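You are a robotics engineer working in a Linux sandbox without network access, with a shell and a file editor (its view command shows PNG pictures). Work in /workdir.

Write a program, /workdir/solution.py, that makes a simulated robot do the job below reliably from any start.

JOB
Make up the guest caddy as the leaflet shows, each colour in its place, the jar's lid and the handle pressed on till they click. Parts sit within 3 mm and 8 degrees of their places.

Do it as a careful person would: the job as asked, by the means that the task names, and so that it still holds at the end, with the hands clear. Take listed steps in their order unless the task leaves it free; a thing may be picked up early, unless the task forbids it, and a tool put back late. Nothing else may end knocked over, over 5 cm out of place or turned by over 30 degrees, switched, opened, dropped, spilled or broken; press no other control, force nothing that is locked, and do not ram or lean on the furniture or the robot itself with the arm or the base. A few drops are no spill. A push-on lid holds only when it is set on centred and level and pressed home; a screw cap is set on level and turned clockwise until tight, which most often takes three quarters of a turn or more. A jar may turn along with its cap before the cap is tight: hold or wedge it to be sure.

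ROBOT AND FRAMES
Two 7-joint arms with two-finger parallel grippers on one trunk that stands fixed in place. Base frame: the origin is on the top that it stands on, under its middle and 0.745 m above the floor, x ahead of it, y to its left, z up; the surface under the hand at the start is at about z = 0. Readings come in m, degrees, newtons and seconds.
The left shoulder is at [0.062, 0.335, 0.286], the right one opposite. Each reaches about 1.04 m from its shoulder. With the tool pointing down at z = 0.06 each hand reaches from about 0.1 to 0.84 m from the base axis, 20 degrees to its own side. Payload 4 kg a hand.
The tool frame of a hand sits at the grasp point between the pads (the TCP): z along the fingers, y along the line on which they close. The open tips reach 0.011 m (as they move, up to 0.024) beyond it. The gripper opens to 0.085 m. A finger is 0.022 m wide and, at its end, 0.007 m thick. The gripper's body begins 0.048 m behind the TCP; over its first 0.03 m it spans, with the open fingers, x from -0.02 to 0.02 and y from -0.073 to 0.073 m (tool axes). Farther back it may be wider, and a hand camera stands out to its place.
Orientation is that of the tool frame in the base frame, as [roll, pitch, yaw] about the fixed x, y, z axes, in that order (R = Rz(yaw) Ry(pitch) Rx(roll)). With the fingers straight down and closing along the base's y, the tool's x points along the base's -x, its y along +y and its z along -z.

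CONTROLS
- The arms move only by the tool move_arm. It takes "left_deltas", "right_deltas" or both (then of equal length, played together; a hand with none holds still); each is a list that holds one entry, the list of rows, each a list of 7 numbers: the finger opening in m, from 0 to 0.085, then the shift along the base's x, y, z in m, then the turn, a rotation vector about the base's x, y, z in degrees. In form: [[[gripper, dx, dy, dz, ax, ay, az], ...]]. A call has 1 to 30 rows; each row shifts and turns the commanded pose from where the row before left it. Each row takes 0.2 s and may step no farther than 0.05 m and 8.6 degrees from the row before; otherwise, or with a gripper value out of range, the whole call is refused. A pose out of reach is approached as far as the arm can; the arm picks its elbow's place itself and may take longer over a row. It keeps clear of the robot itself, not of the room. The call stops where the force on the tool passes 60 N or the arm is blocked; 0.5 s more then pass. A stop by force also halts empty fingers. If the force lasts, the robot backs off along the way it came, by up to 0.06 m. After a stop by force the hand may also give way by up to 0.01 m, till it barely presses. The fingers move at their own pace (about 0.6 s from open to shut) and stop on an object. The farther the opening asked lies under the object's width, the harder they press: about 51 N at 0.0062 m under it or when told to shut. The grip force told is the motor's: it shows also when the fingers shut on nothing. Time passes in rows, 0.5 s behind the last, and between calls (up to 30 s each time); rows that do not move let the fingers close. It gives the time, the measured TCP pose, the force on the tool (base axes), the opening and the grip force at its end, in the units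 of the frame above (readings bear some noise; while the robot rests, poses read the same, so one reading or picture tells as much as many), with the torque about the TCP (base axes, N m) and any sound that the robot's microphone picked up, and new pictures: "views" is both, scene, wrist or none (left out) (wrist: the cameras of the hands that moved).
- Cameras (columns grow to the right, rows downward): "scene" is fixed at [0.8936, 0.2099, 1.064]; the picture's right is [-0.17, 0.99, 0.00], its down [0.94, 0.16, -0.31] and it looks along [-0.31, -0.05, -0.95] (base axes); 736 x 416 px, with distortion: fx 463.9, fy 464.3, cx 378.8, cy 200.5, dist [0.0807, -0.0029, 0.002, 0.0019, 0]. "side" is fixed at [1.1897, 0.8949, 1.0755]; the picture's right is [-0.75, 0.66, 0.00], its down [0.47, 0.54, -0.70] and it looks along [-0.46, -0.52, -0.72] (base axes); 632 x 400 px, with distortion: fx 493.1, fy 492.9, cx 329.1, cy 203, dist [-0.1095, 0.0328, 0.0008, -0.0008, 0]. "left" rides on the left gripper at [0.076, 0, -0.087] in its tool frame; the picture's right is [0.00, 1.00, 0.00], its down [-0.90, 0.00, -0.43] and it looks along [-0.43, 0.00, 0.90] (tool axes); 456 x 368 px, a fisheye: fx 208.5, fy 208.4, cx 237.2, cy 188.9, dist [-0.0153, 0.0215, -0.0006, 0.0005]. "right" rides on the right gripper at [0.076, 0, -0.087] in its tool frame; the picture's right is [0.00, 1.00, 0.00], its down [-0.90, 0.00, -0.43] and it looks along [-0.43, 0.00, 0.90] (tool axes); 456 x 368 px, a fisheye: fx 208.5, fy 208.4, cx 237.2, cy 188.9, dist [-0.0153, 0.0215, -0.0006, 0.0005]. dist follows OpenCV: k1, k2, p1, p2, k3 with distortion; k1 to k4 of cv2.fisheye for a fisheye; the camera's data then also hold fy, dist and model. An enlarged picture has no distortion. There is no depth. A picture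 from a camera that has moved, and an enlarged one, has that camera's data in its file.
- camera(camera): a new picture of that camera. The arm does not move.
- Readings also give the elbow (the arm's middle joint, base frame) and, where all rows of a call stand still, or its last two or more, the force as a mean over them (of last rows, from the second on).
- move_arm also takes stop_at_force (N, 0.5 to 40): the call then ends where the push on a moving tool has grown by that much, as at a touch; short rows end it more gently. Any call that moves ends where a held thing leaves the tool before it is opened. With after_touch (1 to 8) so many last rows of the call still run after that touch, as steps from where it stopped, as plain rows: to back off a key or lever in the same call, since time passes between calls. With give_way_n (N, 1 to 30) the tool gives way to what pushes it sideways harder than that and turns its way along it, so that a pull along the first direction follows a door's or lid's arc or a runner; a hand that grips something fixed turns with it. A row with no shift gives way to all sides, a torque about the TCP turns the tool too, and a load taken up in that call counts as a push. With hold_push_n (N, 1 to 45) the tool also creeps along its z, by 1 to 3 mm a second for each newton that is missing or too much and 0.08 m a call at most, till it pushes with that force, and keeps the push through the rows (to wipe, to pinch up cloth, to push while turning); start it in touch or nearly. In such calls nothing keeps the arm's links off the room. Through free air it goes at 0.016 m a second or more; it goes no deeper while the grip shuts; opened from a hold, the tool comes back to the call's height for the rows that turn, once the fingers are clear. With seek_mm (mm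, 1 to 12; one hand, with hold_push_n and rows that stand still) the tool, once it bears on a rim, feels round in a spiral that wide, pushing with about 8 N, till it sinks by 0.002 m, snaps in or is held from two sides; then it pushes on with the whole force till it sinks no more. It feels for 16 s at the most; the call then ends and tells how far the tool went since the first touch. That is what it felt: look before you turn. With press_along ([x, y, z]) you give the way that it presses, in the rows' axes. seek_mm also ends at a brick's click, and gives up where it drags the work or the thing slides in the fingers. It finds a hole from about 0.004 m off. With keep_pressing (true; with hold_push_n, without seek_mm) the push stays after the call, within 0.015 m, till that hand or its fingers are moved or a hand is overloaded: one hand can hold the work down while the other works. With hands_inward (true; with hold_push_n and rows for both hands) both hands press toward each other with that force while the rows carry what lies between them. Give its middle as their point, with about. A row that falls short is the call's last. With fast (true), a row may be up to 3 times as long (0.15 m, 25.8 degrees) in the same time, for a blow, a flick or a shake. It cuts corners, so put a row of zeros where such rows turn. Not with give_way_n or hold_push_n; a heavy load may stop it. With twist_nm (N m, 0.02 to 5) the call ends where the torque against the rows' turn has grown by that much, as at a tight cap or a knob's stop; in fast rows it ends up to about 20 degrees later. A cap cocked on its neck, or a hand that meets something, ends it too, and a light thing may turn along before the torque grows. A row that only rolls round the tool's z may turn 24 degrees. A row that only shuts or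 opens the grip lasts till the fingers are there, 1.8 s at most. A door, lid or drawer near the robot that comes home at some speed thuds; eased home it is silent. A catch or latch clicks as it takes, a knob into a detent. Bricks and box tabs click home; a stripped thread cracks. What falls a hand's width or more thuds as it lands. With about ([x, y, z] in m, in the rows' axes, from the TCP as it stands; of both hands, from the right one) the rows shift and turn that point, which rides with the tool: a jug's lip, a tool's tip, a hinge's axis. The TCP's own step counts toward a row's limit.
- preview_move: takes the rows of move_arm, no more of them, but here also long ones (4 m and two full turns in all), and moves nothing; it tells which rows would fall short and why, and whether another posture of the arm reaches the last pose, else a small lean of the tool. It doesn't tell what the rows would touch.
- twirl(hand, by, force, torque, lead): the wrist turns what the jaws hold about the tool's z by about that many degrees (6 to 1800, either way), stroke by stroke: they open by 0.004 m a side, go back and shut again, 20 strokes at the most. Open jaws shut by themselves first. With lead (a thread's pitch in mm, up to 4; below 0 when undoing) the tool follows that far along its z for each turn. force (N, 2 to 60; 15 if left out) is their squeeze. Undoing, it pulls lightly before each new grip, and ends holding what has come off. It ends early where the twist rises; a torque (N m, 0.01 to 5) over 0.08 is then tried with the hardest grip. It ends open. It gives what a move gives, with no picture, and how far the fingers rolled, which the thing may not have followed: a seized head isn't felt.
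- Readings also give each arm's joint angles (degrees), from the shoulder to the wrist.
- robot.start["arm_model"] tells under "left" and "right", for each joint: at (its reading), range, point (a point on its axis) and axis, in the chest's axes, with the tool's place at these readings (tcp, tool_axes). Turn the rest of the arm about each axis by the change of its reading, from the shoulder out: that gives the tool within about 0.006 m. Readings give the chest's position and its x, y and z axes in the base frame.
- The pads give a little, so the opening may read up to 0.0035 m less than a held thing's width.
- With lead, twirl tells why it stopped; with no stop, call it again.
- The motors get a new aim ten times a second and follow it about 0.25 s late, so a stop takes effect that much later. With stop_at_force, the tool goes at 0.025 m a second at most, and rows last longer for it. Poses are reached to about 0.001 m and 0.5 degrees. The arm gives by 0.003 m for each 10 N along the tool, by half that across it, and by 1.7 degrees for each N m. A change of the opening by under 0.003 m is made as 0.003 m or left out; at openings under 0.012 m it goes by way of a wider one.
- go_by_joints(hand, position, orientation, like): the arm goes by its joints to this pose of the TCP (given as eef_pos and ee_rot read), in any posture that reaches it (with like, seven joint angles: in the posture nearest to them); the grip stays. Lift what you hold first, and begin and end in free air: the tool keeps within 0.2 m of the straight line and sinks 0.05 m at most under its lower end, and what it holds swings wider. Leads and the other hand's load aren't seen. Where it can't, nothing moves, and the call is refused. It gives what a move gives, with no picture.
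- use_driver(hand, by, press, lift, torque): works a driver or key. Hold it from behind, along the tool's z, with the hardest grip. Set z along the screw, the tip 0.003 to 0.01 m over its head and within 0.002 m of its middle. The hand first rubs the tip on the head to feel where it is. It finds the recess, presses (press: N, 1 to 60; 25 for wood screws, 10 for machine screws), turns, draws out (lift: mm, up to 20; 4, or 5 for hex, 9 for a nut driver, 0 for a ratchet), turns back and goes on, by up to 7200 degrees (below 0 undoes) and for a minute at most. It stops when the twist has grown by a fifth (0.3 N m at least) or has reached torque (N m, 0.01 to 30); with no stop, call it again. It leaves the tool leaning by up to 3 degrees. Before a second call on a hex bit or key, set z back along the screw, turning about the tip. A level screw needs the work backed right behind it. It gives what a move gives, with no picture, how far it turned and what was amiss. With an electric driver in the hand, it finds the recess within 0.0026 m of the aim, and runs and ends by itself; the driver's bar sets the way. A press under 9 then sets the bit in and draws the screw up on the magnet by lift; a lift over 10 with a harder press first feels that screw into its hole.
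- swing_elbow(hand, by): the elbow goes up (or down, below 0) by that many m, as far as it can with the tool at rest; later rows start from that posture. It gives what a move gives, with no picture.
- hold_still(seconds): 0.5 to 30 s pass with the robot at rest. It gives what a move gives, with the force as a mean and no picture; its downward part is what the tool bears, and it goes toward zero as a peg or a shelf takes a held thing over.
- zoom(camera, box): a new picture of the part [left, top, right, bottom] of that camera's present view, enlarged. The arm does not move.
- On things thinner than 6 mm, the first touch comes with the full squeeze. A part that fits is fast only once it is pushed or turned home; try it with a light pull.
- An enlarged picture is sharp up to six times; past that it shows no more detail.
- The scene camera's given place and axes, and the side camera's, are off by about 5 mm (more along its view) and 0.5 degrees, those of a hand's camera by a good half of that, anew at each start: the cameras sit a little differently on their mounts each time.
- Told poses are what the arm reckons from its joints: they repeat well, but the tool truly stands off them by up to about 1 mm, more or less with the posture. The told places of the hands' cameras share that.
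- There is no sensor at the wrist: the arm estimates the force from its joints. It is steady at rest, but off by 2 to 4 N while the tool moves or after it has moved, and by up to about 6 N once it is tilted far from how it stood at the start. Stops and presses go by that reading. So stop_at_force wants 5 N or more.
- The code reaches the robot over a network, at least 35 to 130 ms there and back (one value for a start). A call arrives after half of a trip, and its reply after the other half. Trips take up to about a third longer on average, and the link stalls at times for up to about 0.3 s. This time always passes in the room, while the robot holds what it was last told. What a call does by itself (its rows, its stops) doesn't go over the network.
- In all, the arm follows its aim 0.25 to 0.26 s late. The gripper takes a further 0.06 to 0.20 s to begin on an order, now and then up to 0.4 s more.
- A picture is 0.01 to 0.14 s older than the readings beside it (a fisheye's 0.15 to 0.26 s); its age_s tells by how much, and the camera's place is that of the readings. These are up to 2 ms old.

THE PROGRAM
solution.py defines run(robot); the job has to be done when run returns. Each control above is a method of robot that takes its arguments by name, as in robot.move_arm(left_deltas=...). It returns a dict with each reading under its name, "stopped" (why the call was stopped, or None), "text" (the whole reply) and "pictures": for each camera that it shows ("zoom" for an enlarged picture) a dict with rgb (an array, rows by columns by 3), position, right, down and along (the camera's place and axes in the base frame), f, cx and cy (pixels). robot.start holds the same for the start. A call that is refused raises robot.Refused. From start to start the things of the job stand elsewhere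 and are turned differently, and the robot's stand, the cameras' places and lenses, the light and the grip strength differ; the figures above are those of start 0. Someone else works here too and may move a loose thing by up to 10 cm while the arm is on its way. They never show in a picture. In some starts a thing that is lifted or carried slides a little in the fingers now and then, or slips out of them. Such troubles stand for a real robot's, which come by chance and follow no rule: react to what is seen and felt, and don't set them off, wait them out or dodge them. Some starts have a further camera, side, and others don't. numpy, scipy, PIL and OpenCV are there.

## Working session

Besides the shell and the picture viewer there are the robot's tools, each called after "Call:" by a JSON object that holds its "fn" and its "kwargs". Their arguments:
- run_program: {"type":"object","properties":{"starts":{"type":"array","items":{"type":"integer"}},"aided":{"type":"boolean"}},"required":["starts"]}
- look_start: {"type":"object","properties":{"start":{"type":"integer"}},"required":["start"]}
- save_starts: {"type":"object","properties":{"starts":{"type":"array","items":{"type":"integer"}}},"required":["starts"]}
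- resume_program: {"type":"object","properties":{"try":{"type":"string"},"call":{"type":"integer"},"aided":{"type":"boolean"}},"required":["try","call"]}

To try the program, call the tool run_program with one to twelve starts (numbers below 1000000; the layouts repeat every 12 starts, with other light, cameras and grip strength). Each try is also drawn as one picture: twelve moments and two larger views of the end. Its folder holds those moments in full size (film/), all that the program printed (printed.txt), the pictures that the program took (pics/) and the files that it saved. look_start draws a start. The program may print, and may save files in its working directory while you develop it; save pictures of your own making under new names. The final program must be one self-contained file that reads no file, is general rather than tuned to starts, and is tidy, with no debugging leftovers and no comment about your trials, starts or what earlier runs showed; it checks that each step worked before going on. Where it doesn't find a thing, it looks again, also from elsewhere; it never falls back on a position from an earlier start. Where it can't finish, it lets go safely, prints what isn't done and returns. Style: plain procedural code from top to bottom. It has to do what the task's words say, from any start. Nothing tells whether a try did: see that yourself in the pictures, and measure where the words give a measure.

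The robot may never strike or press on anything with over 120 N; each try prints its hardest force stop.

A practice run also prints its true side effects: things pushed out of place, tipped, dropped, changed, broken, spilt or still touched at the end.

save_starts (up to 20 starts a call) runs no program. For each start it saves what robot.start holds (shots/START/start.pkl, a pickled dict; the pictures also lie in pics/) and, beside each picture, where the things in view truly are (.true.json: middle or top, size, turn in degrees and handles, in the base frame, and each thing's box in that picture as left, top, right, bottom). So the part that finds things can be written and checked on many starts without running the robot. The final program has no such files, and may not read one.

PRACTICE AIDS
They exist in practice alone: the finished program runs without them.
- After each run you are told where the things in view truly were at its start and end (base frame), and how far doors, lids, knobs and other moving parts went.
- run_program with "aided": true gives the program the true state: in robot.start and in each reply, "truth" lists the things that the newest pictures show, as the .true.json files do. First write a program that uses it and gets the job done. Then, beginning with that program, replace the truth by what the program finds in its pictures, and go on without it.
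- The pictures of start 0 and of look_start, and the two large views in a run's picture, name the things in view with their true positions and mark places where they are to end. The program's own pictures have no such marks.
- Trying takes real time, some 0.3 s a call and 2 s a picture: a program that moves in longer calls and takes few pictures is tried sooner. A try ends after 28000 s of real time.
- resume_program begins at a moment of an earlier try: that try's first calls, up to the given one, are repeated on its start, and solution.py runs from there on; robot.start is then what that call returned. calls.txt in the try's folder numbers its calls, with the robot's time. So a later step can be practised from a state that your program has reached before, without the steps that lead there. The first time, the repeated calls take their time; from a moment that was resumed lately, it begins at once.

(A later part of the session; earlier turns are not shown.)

```bash
cd /workdir; grep "over .* False\|FAILED\|mat?" runs/052_*/log.txt | cut -c1-200 | head -30; cat src/45_look.py
```

```text
runs/052_start1076/log.txt:[884] FAILED handle there is no way to take the handle
runs/052_start1077/log.txt:[536] FAILED right short divider the right short divider does not go into its place
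runs/052_start1083/log.txt:[1276] over red toothbrush False
runs/052_start1083/log.txt:[1277] over soap False


# ---------------------------------------------------------------- keeping track of the parts

def look_closely(part, *doubts):
    """Measures a part with the working hand's camera. Returns whether it is about where it was thought."""
    mark, pose = examine(part, part.pose, state.working, *doubts)
    part.pose, part.sure = (pose, True) if mark > SEEN else (part.pose, False)
    return part.sure


def look_at_offered(part):
    """Measures a part that the other hand holds out, between whose pads it may have swung. Returns whether it is seen."""
    shape, pivot = SHAPES[part.kind], tool_pose(part.hand)
    pivot[:3, 3] = carry(part.pose, (0, 0, sum(bounds(shape))[2] - 0.01))
    view = look_at(state.working, box_round(shape, part.pose, 0.018))
    mark, pose = best_of(judge(part, pivot @ turned(1, swing) @ inverse(pivot) @ part.pose, [view], doubt)
                         for swing in (0, -5, 5, -10, 10) for doubt in ((6, 6, 4, 3, 3, 15), (12, 12, 6, 3, 3, 4)))
    part.pose = pose if mark > SEEN else part.pose
    return mark > SEEN


def view_from_above(point, radius, turn, ahead):
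    """Takes the working hand over a point and gives its camera's view of what lies round it."""
    hand = state.working
    state.opening[hand] = OPEN
    travel(hand, viewing_pose(hand, point, 0.12 + 0.7 * radius, turn, ahead))
    pause(hand)
    return look_at(hand, np.r_[point[:2], 0.04] + CORNERS * (radius, radius, 0.02))


def look_after(part, *doubts):
    """Measures a part that the hand has just left. It looks across a divider, whose height and slope don't show edge on."""
    hand, point = state.working, middle_of(part)
    if "divider" not in part.kind or tilt_of(part.pose) > 30:
        return look_closely(part, *doubts)
    turns = (yaw_of(part.pose) - bearing(hand, point) + 90) % 180 - np.array([450, 270, 90])
    turn = min(turns[(turns > -325) & (turns < -35)], key=lambda turn: abs(turn - wrist_turn(hand, tool_pose(hand))))
    travel(hand, viewing_pose(hand, point, 0.11, turn, 0))
    pause(hand)
    shape, cover = SHAPES[part.kind], models_near(part.pose, part)
    view = look_at(hand, box_round(shape, part.pose, 0.016))
    sunk = raised(part.pose, ground_under(point) - lowest(shape, part.pose))
    fits = [fit(shape, pose, [view], doubt, pose @ frame(z=0.017), cover) for pose in (part.pose, sunk, raised(sunk, 0.016))
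            for doubt in ((1.5, 1.5, 2, 1, 1, 1), (3, 4, 12, 7, 1.5, 2))]
    pose, support = max(fits, key=lambda found: found[1] - 10 * np.linalg.norm((found[0] - part.pose)[:3, 3]))
    part.pose, part.sure = (pose, True) if support > 0.7 else (part.pose, False)
    return part.sure


def nearer_hand(point):
    return min(HANDS, key=lambda hand: np.linalg.norm(point - SHOULDER[hand]) - 0.15 * (hand == state.working))


def look_round(part, point):
    """Searches for the part near a point: from above, and unless it plainly stands there, from three sides.

    Returns a mark and the likeliest pose.
    """
    use(nearer_hand(point))
    hand, middle = state.working, carry(inverse(state.tray), point)[:2]
    turn = np.clip(wrist_turn(hand, tool_pose(hand)), -320, -40)
    view = view_from_above(point, 0.13, turn, 0.045)
    guesses = [pose for pose in (part.stand, goal_of(part)) if pose is not None]
    best = best_of(examine(part, pose, hand, (4, 4, 4, 3, 3, 20 if part.kind == "brush" else 4))
                   for pose in guesses if np.linalg.norm(pose[:2, 3] - point[:2]) < 0.05)
    if best[0] < SURE:
        best = best_of([best, search(part, [view], middle - 0.13, middle + 0.13)])
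    if best[0] > SURE and tilt_of(best[1]) < 10:
        return best
    shape, findings = SHAPES[part.kind], []
    centre = frame(*bounds(shape)[0])
    point = point if best[0] < SEEN or np.linalg.norm((best[1] @ centre)[:2, 3] - point[:2]) < 0.04 else ((best[1] @ centre)[:3, 3] + point) / 2
    turns = sorted((-60, -180, -300), reverse=turn > -180)
    views = [view_from_above(point, 0.06 + bounds(shape)[1].max(), turn, -0.015) for turn in turns]
    dump('round', part, views, point, best)
    for rough in mould(part, views, point) + ([best[1]] if best[0] > 0.4 else []):
        mark, pose = judge(part, rough, views, (7, 7, 9, 12, 12, 12))
        tries = [pose] + [pose @ centre @ turned(axis, 180) @ inverse(centre) for axis in range(3) if mark > 0.45]
        if part.kind == "handle":
            tries = [with_legs_found(pose, views, models_near(pose, part), range(-180, 180, 2))]
        findings += [judge(part, pose, views, (3, 3, 3, 4, 4, 4)) for pose in tries]
    return best_of((mark + rightness(part, pose, views), pose) for mark, pose in findings)


def find_again(part):
    """Looks for a part that is not where it was: nearby first, then all over, from one camera after another."""
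    mark, pose = (0.0, None) if part.pose is None else look_round(part, middle_of(part))
    if mark < 0.7:
        use(None)
        far_mark, far_pose = search(part, far_views(*TABLE), *TABLE)
        if far_mark > SURE and tilt_of(far_pose) < 10:
            mark, pose = far_mark, far_pose
        elif far_mark > 0.45:
            mark, pose = best_of([(mark, pose), look_round(part, carry(far_pose, bounds(SHAPES[part.kind])[0]))])
    for x, y in ((x, y) for y in (0.36, 0.18, 0, -0.18, -0.36) for x in (-0.09, 0.08)):
        if mark < SEEN:
            mark, pose = look_round(part, carry(state.tray, (x, y, 0)))
    part.pose, part.sure = pose if mark > SEEN else None, True
    if mark > SEEN and "divider" in part.kind and tilt_of(pose) < 30:
        use(nearer_hand(middle_of(part)))
        look_after(part)
    note('find_again', part.name, mark, part.pose is not None and step_between(np.eye(4), inverse(state.tray) @ part.pose) / (MM, MM, MM, 1, 1, 1))


def notice_moves(without):
    """Follows up the loose parts that someone has moved. Returns whether there were any."""
    hand, moved = state.working, False
    cameras = [far_views(*TABLE), [look(hand)]]
    for part in state.parts:
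        if part is without or part.done or part.pose is None or part.stand is not None:
            continue
        corners = box_round(SHAPES[part.kind], part.pose, -0.004)
        seeing = [views for views in cameras if np.any([in_sight(view, corners) for view in views], 0).mean() > 0.7]
        if not seeing or any(judge(part, part.pose, views, (4, 4, 2, 0, 0, 3))[0] > 0.7 for views in seeing):
            continue
        middle = carry(inverse(state.tray), middle_of(part))[:2]
        mark, pose = best_of(search(part, views, middle - 0.12, middle + 0.12, [np.eye(4)]) for views in cameras)
        note('  doubted', part.name, mark, pose is not None and step_between(part.pose, pose) / (MM, MM, MM, 1, 1, 1))
        if mark > 0.72 and np.abs(box_round(SHAPES[part.kind], pose, 0).mean(0) - corners.mean(0)).max() > 0.005:
            part.pose, moved = pose, True
    return moved


def measure_in_hand(part):
    """Measures how the part sits between the pads, where it may have slid, rolled or swung. Returns by how many degrees."""
    hand, shape = part.hand, SHAPES[part.kind]
    tool = tool_pose(hand)
    pivot, cover, before = tool @ frame(z=tip_of(part.width) - 0.009), models_near(tool, part), tool @ part.in_hand
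    view, guess, roll = look_at(hand, box_round(shape, before, 0.012)), before, 1.8
    if part.kind == "handle":
        pivot[:3, 3], guess, roll = carry(before, (0, 0, BAR * MM)), with_legs_found(before, [view], cover, range(-50, 51)), 7
    pose, support = fit(shape, guess, [view], (3, 2, 3, roll, 3, 1.5), pivot, cover)
    if support < 0.88:
        slid = fit(shape, guess, [view], (3, 2, 20, roll, 6, 1.5), pivot, cover)
        pose, support = slid if slid[1] > support + 0.08 else (pose, support)
    if support < 0.7:
        view = look_at(hand, pivot[:3, 3] + CORNERS * bounds(shape)[1].max() * 1.3)
        for turn in (0, -22, 22, -45, 45, -68, 68, -90, 90):
            swung, mark = fit(shape, pivot @ turned(1, turn) @ inverse(pivot) @ guess, [view], (8, 2, 20, roll, 14, 2), pivot, cover)
            mark *= min(1, showing(shape, swung, view, cover) / showing(shape, before, view, cover)) ** 0.3
            pose, support = (swung, mark) if mark > max(support + 0.08, 0.74) else (pose, support)
    if support > SEEN:
        part.in_hand = inverse(tool) @ pose
    return np.linalg.norm(turn_between(before, tool @ part.in_hand))


def follow_mat(load, least):
    """Seeks the tray all round its place. If it fits that well elsewhere, the mat has been dragged with all that is on it."""
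    shape, contents = SHAPES["tray"], standing_models()[1:]
    view = look_at(state.working, box_round(shape, state.tray, 0.06))
    moves = [state.tray @ frame(x, y) @ inverse(state.tray) for x, y in product(np.linspace(-0.06, 0.06, 7), repeat=2)]
    pose, support = max((fit(shape, move @ state.tray, [view], (12, 12, 3, 0.5, 0.5, 5),
                             cover=[(model, move @ place) for model, place in contents] + load) for move in moves),
                        key=lambda found: found[1])
    note('mat?', support, least, step_between(state.tray, pose) / (MM, MM, MM, 1, 1, 1))
    if support < least:
        return
    move = frame(*pose[:2, 3], MAT_Z, yaw_of(pose)) @ inverse(state.tray)
    state.tray, state.drag = move @ state.tray, move @ state.drag
    for part in state.parts:
        part.pose = part.pose if part.pose is None or part.hand else move @ part.pose
        part.stand = part.stand if part.stand is None else move @ part.stand


def measure_hosts(part):
    """Measures the tray, and the part that takes this one, with the working hand's camera."""
    hand, host, shape = state.working, part.host, SHAPES["tray"]
    load = [(SHAPES[part.kind], tool_pose(hand) @ part.in_hand)] if part.hand else []
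    view = look_at(hand, box_round(shape, state.tray, 0.004))
    pose, support = fit(shape, state.tray, [view], (3.5, 3.5, 1.5, 0.3, 0.3, 0.7), cover=standing_models()[1:] + load)
    if support < SURE:
        jolted = fit(shape, pose, [view], (5, 5, 5, 2, 2, 1.5), cover=standing_models()[1:] + load)
        pose, support = jolted if jolted[1] > support + 0.08 else (pose, support)
    if support > SEEN:
        state.tray = pose
    if support < 0.78:
        follow_mat(load, max(0.75, support + 0.15))
    if host:
        shape, cover = SHAPES[host.kind], standing_models(host) + load
        view = look_at(hand, box_round(shape, host.pose, 0.004))
        fits = [fit(shape, guess, [view], (3.5, 3.5, 1.5, 0.3, 0.3, 1.5), cover=cover) for guess in (host.pose, goal_of(host))]
        pose, support = max(fits, key=lambda found: found[1])
        host.pose = pose if support > SEEN else host.pose


def centring(part):
    """A small shift of the aim, by which a part that goes into a loose block nudges that toward its cell's middle."""
    if not part.host or part.kind == "lid":
        return np.eye(4)
    return frame(*np.clip((goal_of(part.host) - part.host.pose)[:2, 3], -0.8 * MM, 0.8 * MM))


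def in_place(part, proud, aside=2.6):
    """Whether the part was seen at its place, standing at most so many mm too high and to the side."""
    if part.pose is None or part.hand or not part.sure:
        return False
    middle = frame(*bounds(SHAPES[part.kind])[0])
    misses = [step_between(goal_of(part) @ turn @ middle, part.pose @ middle) for turn in symmetries(part.kind)]
    return any(np.abs(miss[:2]).max() < aside * MM and -3 * MM < miss[2] < proud * MM
               and np.linalg.norm(miss[3:]) < (9 if part.kind in ROUND else 6) for miss in misses)


def off_centre(part):
    """How many mm a part that has play in what takes it lies from its aim, measured from straight above."""
    hand, point = state.working, middle_of(part)
    travel(hand, viewing_pose(hand, point, 0.15, np.clip(wrist_turn(hand, tool_pose(hand)), -320, -40), 0.065))
    pause(hand)
    look_closely(part, (4, 4, 1, 1, 1, 3))
    measure_hosts(part)
    return np.linalg.norm((part.pose - centring(part) @ goal_of(part))[:2, 3]) / MM
```

```bash
cd /workdir; cat src/50_job.py
```

```text
# ---------------------------------------------------------------- taking and putting

# How far the jaws are told to close under the width of the parts that bear no hard grip (mm).
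SQUEEZE = {"soap": 2, "bottle": 3.5}
# How far above its place a part's underside is when it is just clear of what takes it (mm).
ENTRY = {"long divider": 26, "short divider": 34, "bottle block": 34, "brush block": 34, "dish": 34, "bottle": 44,
         "brush": 44, "jar": 44, "lid": 8, "soap": 6, "carton": 70, "handle": 28}
# How far under its place a part is told to go, where that differs from a light touch (mm).
BEYOND = {"handle": 8, "lid": 0.3, "carton": -0.6}
CLICKS = ("lid", "handle")
TRIES = 24


def overhang(part, tool, opening):
    """How far the part reaches up between the fingers, from their tips."""
    return tip_of(opening) - carry(inverse(tool) @ part.pose, frame_points(SHAPES[part.kind]))[:, 2].min()


def feels(hand, part):
    return width_of(hand) > 2.5 * MM and state.now[hand + "_finger_force"] > (0.8 if part.kind == "carton" else 3)


def close_on(hand, part, width):
    """Shuts the jaws on the part, and farther if it is not felt. Returns whether it is felt.

    A carton would give under the jaws' full drive. They close on it a little farther each time, till it is just held.
    """
    frail = part.kind == "carton"
    for under in np.arange(0.7, 4, 0.15) if frail else SQUEEZE.get(part.kind, 7) + np.arange(0, width / MM, 6):
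        if frail:
            set_opening(hand, width + 4 * MM)
        set_opening(hand, width - under * MM)
        note('grip', width_of(hand) / MM, state.now[hand + '_finger_force'], under)
        if feels(hand, part) and state.now[hand + "_finger_force"] > 2.3:
            return True
    return False


def grip(plan):
    """Measures the part from close by and shuts the jaws on it. Returns whether the hand has it."""
    hand, part = plan.hand, plan.part
    use(hand)
    planned = part.pose @ plan.grasp
    over = overhang(part, planned, plan.width)
    state.opening[hand] = plan.opening
    travel(hand, backed(planned, over + 0.035))
    pause(hand)
    moved = not part.hand and notice_moves(part)
    doubts = (6, 6, 3, 1.5, 1.5, 25 if part.kind == "brush" else 4), (25, 25, 4, 3, 3, 20)
    if not (look_at_offered(part) if part.hand else look_closely(part, *doubts)):
        return False
    if part.stand is not None and np.linalg.norm((part.pose - part.stand)[:3, 3]) < 0.006 and tilt_of(part.pose) < 3:
        part.stand = frame(*part.pose[:2, 3], MAT_Z, yaw_of(part.pose))
    grasp = part.pose @ plan.grasp
    if moved or np.abs(step_between(planned, grasp) / (4 * MM, 4 * MM, 4 * MM, 4, 4, 4)).max() > 1:
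        return False
    follow(hand, [backed(grasp, over + 0.008)])
    if not settle(hand, backed(grasp, over + 0.008), 0.4):
        part.failed.append((hand, grasp))
        return False
    creep(hand, grasp[:3, 3] - tool_pose(hand)[:3, 3], 7)
    miss = step_between(np.eye(4), inverse(grasp) @ tool_pose(hand))
    felt = miss[2] > -2.5 * MM and close_on(hand, part, plan.width)
    if not felt or plan.purpose != "salvage" and not -4.5 * MM < width_of(hand) - plan.width < 1.5 * MM:
        part.failed.append((hand, grasp))
        set_opening(hand, plan.opening)
        draw(hand, -(over + 0.02) * grasp[:3, 2])
        part.sure = False
        return False
    part.hand, part.width = hand, width_of(hand) if plan.purpose == "salvage" else plan.width
    part.in_hand = inverse(plan.grasp @ stepped(np.eye(4), miss * (1, 0, 1, 0, 1, 0)))
    part.pose = tool_pose(hand) @ part.in_hand
    return True


def still_held(part):
    """Whether the hand still has the part; if not, it is taken to lie somewhere under the hand."""
    if part.hand and not feels(part.hand, part):
        part.pose, part.hand, part.sure = tool_pose(part.hand) @ part.in_hand, None, False
        note('LOST', part.name, step_between(np.eye(4), inverse(state.tray) @ part.pose) / (MM, MM, MM, 1, 1, 1))
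    return part.hand is not None


def let_go(part, slide=0.0):
    """Opens the jaws, draws the hand off the part and measures where that has come to stand."""
    hand, tool = part.hand, tool_pose(part.hand)
    part.pose, part.hand = raised(tool @ part.in_hand, -slide), None
    set_opening(hand, release_opening(part.width))
    draw(hand, -(overhang(part, tool, part.width) + slide + 0.03) * tool[:3, 2])
    pause(hand)
    look_after(part, (1.2, 1.2, 1.2, 1, 1, 1), (4, 4, 8, 3, 3, 4))


def lift(part):
    """Raises the part that has just been taken.

    Legs or a shaft that lean in their holes would bind, so they are set upright and drawn by feel, or left if they stick.
    """
    hand = part.hand
    if part.kind not in ("brush", "handle") or tilt_of(part.pose) > 30:
        return draw(hand, 0.04 * UP)
    if 1 < tilt_of(part.pose) < 6:
        follow(hand, [frame(*part.pose[:3, 3], yaw_of(part.pose)) @ inverse(part.in_hand)])
    height = tool_pose(hand)[2, 3]
    for _ in range(4):
        if not creep(hand, (height + 0.04 - tool_pose(hand)[2, 3]) * UP, 8) or not still_held(part):
            return
        note('bound', part.name, (tool_pose(hand)[2, 3] - height) / MM, state.now[hand + '_force'])
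    creep(hand, (height - tool_pose(hand)[2, 3]) * UP, 8)
    let_go(part)


def put(plan):
    """Brings the held part over the plan's goal, lines it up by sight and lowers it. It stays in the hand if that fails."""
    hand, part, goal, final = plan.hand, plan.part, plan.goal, plan.purpose == "place"
    turn = inverse(goal_of(part)) @ goal
    entry = ENTRY[part.kind] * MM if final else 0.03 if part.stand is not None else 0.008
    travel(hand, raised(goal @ inverse(part.in_hand), entry + 0.022))
    for attempt in range(3):
        pause(hand)
        if not still_held(part) or measure_in_hand(part) > 14:
            return
        if final:
            measure_hosts(part)
            goal = (np.eye(4) if attempt else centring(part)) @ goal_of(part) @ turn
        tool = goal @ inverse(part.in_hand)
        slide = plan.slide and max(0, (goal @ plan.grasp - tool)[2, 3] + plan.slide)
        beyond = BEYOND.get(part.kind, max(0, 1.8 - slide / MM)) * MM - slide
        if not settle(hand, raised(tool, entry + 0.008), 0.25 if entry > 0.01 or final else 0.8):
            part.failed.append((hand, tool))
            return
        creep(hand, -UP * (tool_pose(hand)[2, 3] - tool[2, 3] + beyond), 7 if final else 5)
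        short = tool_pose(hand)[2, 3] - tool[2, 3] - slide
        if final and "divider" in part.kind and 0.8 * MM < short < 16.3 * MM:
            note('put', part.name, 'short', short / MM)
            creep(hand, -UP * (short + 5 * MM), 16)
            short = np.clip(tool_pose(hand)[2, 3] - tool[2, 3], -MM, 0)
        note('put', part.name, 'short', short / MM, 'slide', slide / MM, 'off', step_between(tool, tool_pose(hand)) / (MM, MM, MM, 1, 1, 1), state.now[hand + '_force'])
        if not still_held(part):
            return
        if -6 * MM < short < (9 if part.kind in CLICKS or attempt or not final else 5) * MM:
            return let_go(part, slide)
        draw(hand, UP * (entry + 0.015 - slide - short))


def put_aside(part):
    """Gets the held part out of the hand: upright on a rest if it can, else as it hangs, down onto free mat."""
    hand = part.hand
    for _ in range(2):
        way = SimpleNamespace(part=part, pose=tool_pose(hand) @ part.in_hand, hand=hand, grasp=inverse(part.in_hand),
                              width=part.width, rank=0, taking=10)
        plan = first_plan(rest_plan([way], rest) for rest in rests(part))
        if plan:
            put(plan)
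        if not part.hand:
            return
    tools = [pointing_down(*spot_[:2, 3], 0.16, bearing(hand, spot_[:3, 3]) - 180) for spot_ in free_spots(part)]
    tools = [tool for tool in tools if reaches(hand, tool)]
    if tools:
        travel(hand, tools[0])
    creep(hand, -UP * min(0.3, tool_pose(hand)[2, 3] - MAT_Z - tip_of(part.width) - 2 * MM), 5)
    let_go(part)


def hand_over(part, inward):
    """Holds the part out upright for the other hand, which takes it from above. Returns that hand's plan, or None."""
    giver, taker = part.hand, other_hand(part.hand)
    pause(giver)
    measure_in_hand(part)
    way = offering_way(giver, part, inverse(part.in_hand), inward)
    if not way:
        return None
    travel(giver, way[0])
    follow(giver, way[1:])
    pause(giver)
    if still_held(part):
        measure_in_hand(part)
        part.pose = tool_pose(giver) @ part.in_hand
    for _ in range(4):
        if not still_held(part):
            break
        use(taker)
        plan = taking_over_plan(part)
        note('plan over', plan and (plan.purpose, plan.merit, plan.grasp[:3, 3]))
        if plan and grip(plan):
            set_opening(giver, width_of(giver) + 0.02)
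            draw(giver, -0.05 * way[-1][:3, 2])
            backs = np.linspace((0, 0.1, 0), (0, 0.2, 0.06), len(way)) * (1, np.sign(SHOULDER[giver][1]), 1)
            follow(giver, [frame(*back) @ pose for back, pose in zip(backs, way[::-1])])
            state.working = giver
            use(taker)
            return plan
        part.in_hand = inverse(tool_pose(giver)) @ part.pose
    if state.working == taker:
        travel(taker, parking_pose(taker))
    state.working = giver
    follow(giver, way[::-1])
    return None


def nudge(plan):
    """Sets the shut fingers down behind the plan's part and pushes it along."""
    hand = plan.hand
    use(hand)
    state.opening[hand] = 0
    travel(hand, raised(plan.tool, 0.05))
    settle(hand, raised(plan.tool, 0.04), 0.6)
    creep(hand, plan.tool[:3, 3] - tool_pose(hand)[:3, 3], 6)
    if at_pose(hand, plan.tool, 2.5):
        creep(hand, plan.push, 8)
        draw(hand, -0.06 * plan.push)
        plan.part.pose = plan.goal
    draw(hand, 0.07 * UP)
    plan.part.sure = False


def carry_out(plan):
    """Takes the plan's part and puts it where the plan says. The hand is empty afterward."""
    part = plan.part
    if plan.purpose == "nudge":
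        return nudge(plan)
    if not grip(plan):
        return
    state.clicks = 0
    part.visited.append(part.pose)
    lift(part)
    if still_held(part) and plan.purpose == "offer":
        plan = hand_over(part, plan.inward)
    if still_held(part) and plan:
        put(plan)
    if still_held(part):
        put_aside(part)


def press_home(part):
    """Presses on the part's middle with shut fingers, harder and harder, till it clicks or bottoms out.

    The arm yields outward as it pushes, so each step takes that back, and it leaves the way it came.
    Returns how far above its place the part was felt to stand at the end.
    """
    hand = state.working
    height = sum(bounds(SHAPES[part.kind]))[2]
    top = carry(part.pose, (0, 0, height))
    tool = pointing_down(*top[:2], top[2] + tip_of(0), yaw_of(tool_pose(hand)))
    state.opening[hand] = 0
    follow(hand, [raised(tool, 0.03)])
    pause(hand)
    settle(hand, raised(tool, 0.008), 0.5)
    idle = np.array(state.now[hand + "_force"])
    creep(hand, -0.012 * UP, 5)
    outward = np.array([np.cos(bearing(hand, top) * DEG), np.sin(bearing(hand, top) * DEG)])
    steps = []
    while len(steps) < 22:
        force = state.now[hand + "_force"] - idle
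        note('press', force, step_between(tool, tool_pose(hand)) / (MM, MM, MM, 1, 1, 1), state.clicks)
        if force[2] > (30 if part.kind not in CLICKS else 8 if state.clicks else 52):
            break
        back = top[:2] - tool_pose(hand)[:2, 3] + 0.15 * MM * force[:2] - 0.8 * MM * outward
        steps.append(np.r_[np.clip(back, -2.5 * MM, 2.5 * MM), -2.2 * MM, 0, 0, 0])
        if send(hand, [steps[-1], np.zeros(6)]):
            break
    proud = carry(tool_pose(hand), (0, 0, tip_of(0)))[2] - height - goal_of(part)[2, 3]
    note('felt proud', proud / MM)
    send(hand, [-step for step in steps[::-1]] + [np.r_[0.005 * UP, 0, 0, 0]] * 5)
    set_opening(hand, OPEN)
    return proud


def seat(part, attempt):
    """Presses home a part that sits at its place and needs it. Returns whether the part is now as it should be."""
    if part.kind in CLICKS or "divider" in part.kind:
        if not in_place(part, 8 if part.kind in CLICKS else 16, 3.2):
            return False
        proud = press_home(part)
        if state.clicks if part.kind in CLICKS else proud < 2 * MM:
            return True
        look_after(part, (3, 3, 4, 2, 2, 1), (3, 3, 16, 4, 4, 1))
        return False
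    if part.kind == "soap":
        return in_place(part, 5, 3.5) and off_centre(part) < 1.4 + 0.2 * attempt and in_place(part, 5, 3)
    return in_place(part, 5)


def do_step(part):
    """Puts one part in its place; where it takes that, by way of a rest or after clearing a neighbour."""
    baffled = 0
    for attempt in range(TRIES):
        for other in state.parts:
            if not other.sure or other is part and part.pose is None:
                find_again(other)
        if part.pose is None:
            raise Stuck(f"the {part.name} was not found")
        if not seat(part, attempt):
            if not part.sure:
                continue
            plan = next_plan(part)
            if not plan:
                baffled += 1
                if baffled > 3:
                    raise Stuck(f"there is no way to take the {part.name}")
                part.failed, part.sure = [], False
                continue
            note('plan', plan.part.name, plan.purpose, plan.hand, *map(vars(plan).get, ('width', 'opening', 'merit')))
            carry_out(plan)
            continue
        goal = goal_of(part)
        askew = 0 if part.kind in ROUND else (yaw_of(part.pose) - yaw_of(goal) + 90) % 180 - 90
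        note('PLACE', part.name, True, step_between(goal, part.pose)[:3] / MM, 'in tray', (inverse(state.tray) @ part.pose)[:3, 3] / MM)
        part.pose = frame(*part.pose[:2, 3], goal[2, 3], yaw_of(goal) + askew)
        part.done = part.sure = True
        return
    raise Stuck(f"the {part.name} does not go into its place")


# ---------------------------------------------------------------- the job

def list_parts():
    """The parts in the leaflet's order, each with its place in the tray or in the part that takes it."""
    parts = {}
    for name, kind, colour, host, x, y, z, yaw in (
            ("long divider", "long divider", "pine", None, 0, 0, FLOOR, 0),
            ("left short divider", "short divider", "pine", None, 0, -33, FLOOR, 90),
            ("right short divider", "short divider", "pine", None, 0, 33, FLOOR, 90),
            ("left bottle block", "bottle block", "brown", None, -33.5, -78.5, FLOOR, 0),
            ("right bottle block", "bottle block", "brown", None, -33.5, 78.5, FLOOR, 0),
            ("toothbrush block", "brush block", "slate", None, -33.5, 0, FLOOR, 0),
            ("soap dish", "dish", "white", None, 33.5, -78.5, FLOOR, 0),
            ("green bottle", "bottle", "green", "left bottle block", 0, -20.55, 0, 0),
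            ("yellow bottle", "bottle", "yellow", "left bottle block", 0, 20.55, 0, 0),
            ("blue bottle", "bottle", "blue", "right bottle block", 0, -20.55, 0, 0),
            ("pink bottle", "bottle", "pink", "right bottle block", 0, 20.55, 0, 0),
            ("teal toothbrush", "brush", "teal", "toothbrush block", 0, -15, 0, 0),
            ("red toothbrush", "brush", "red", "toothbrush block", 0, 15, 0, 0),
            ("jar", "jar", "mint", None, 33.5, 0, FLOOR, 0),
            ("soap", "soap", "lavender", "soap dish", 0, 0, 38, 0),
            ("jar's lid", "lid", "bamboo", "jar", 0, 0, 52.3, 0),
            ("orange carton", "carton", "orange", None, 33.5, 57.8, FLOOR, 0),
            ("white carton", "carton", "white", None, 33.5, 99.2, FLOOR, 0),
            ("handle", "handle", "bamboo", None, 0, 0, 8, 0)):
        parts[name] = SimpleNamespace(name=name, kind=kind, colour=colour, host=parts.get(host), pose=None, stand=None,
                                      hand=None, sure=True, done=False, failed=[], visited=[],
                                      place=frame(x * MM, y * MM, z * MM, yaw))
    return list(parts.values())


def begin(robot):
    state.robot, state.now, state.working, state.clicks = robot, dict(robot.start), None, 0
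    state.opening = {hand: OPEN for hand in HANDS}
    state.mount = {camera: np.eye(4) for camera in robot.start["pictures"]}
    state.seat = {hand: inverse(tool_pose(hand)) @ told_pose(robot.start["pictures"][hand]) for hand in HANDS}
    state.mat_tints, state.least_height, state.drag = {}, 0.16, np.eye(4)
    state.parts = list_parts()


def survey():
    """Parks the hands, finds the tray, trues the cameras on it and finds the parts."""
    for hand in HANDS:
        unwind(hand)
    state.tray = spot_tray(look("scene"))[0]
    seen = see_tray("scene")[0]
    state.tray = frame(*seen[:2, 3], MAT_Z, yaw_of(seen))
    for hand in HANDS[::-1]:
        use(hand)
        if not any(true_hand_camera(hand) for _ in range(3)):
            raise Stuck("the tray was not found")
    use(None)
    if not any(true_fixed_camera("scene") for _ in range(3)):
        raise Stuck("the scene camera does not show the tray")
    views = far_views(*TABLE)
    for part in state.parts[-1:] + state.parts[:-1]:
        mark, pose = search(part, views, *TABLE)
        part.pose = pose if mark > SEEN else None
        note('found', part.name, mark, part.pose is not None and (inverse(state.tray) @ part.pose)[:3, 3] / MM)
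    for part in state.parts:
        if part.pose is None:
            find_again(part)
    for kind in ("short divider", "bottle block"):
        first, second = [part for part in state.parts if part.kind == kind]
        if first.pose is not None and second.pose is not None and (inverse(state.tray) @ (first.pose - second.pose))[1, 3] > 0:
            first.pose, second.pose = second.pose, first.pose
    for part in state.parts:
        if part.kind in STANDS and part.pose is not None and tilt_of(part.pose) < 10:
            part.stand = frame(*part.pose[:2, 3], MAT_Z, yaw_of(part.pose))
    state.least_height = MAT_Z + 0.02


def look_over():
    """Looks again at the parts that a knock could have shifted in their places, and puts those right."""
    loose = [part for part in state.parts if part.kind in ("brush", "soap", "carton")]
    use(placing_hand(state.parts[-1]))
    view_from_above(state.tray[:3, 3], 0.15, -180, 0.03)
    for part in loose:
        if not look_closely(part, (2, 2, 2, 2, 2, 3), (6, 6, 6, 8, 8, 20)):
            find_again(part)
        part.done = in_place(part, 5, 3.2)
        note('over', part.name, part.done)
    for part in loose:
        if not part.done:
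            do_step(part)


def run(robot):
    begin(robot)
    try:
        survey()
        for part in state.parts[:-1]:
            do_step(part)
        look_over()
        do_step(state.parts[-1])
        look_over()
    except (Stuck, robot.Refused) as trouble:
        print("Stopped:", trouble)
        print("Not done:", ", ".join(part.name for part in state.parts if not part.done))
    for part in filter(None, map(load_of, HANDS)):
        with suppress(Stuck, robot.Refused):
            use(part.hand)
            put_aside(part)
    with suppress(Stuck, robot.Refused):
        use(None)
```

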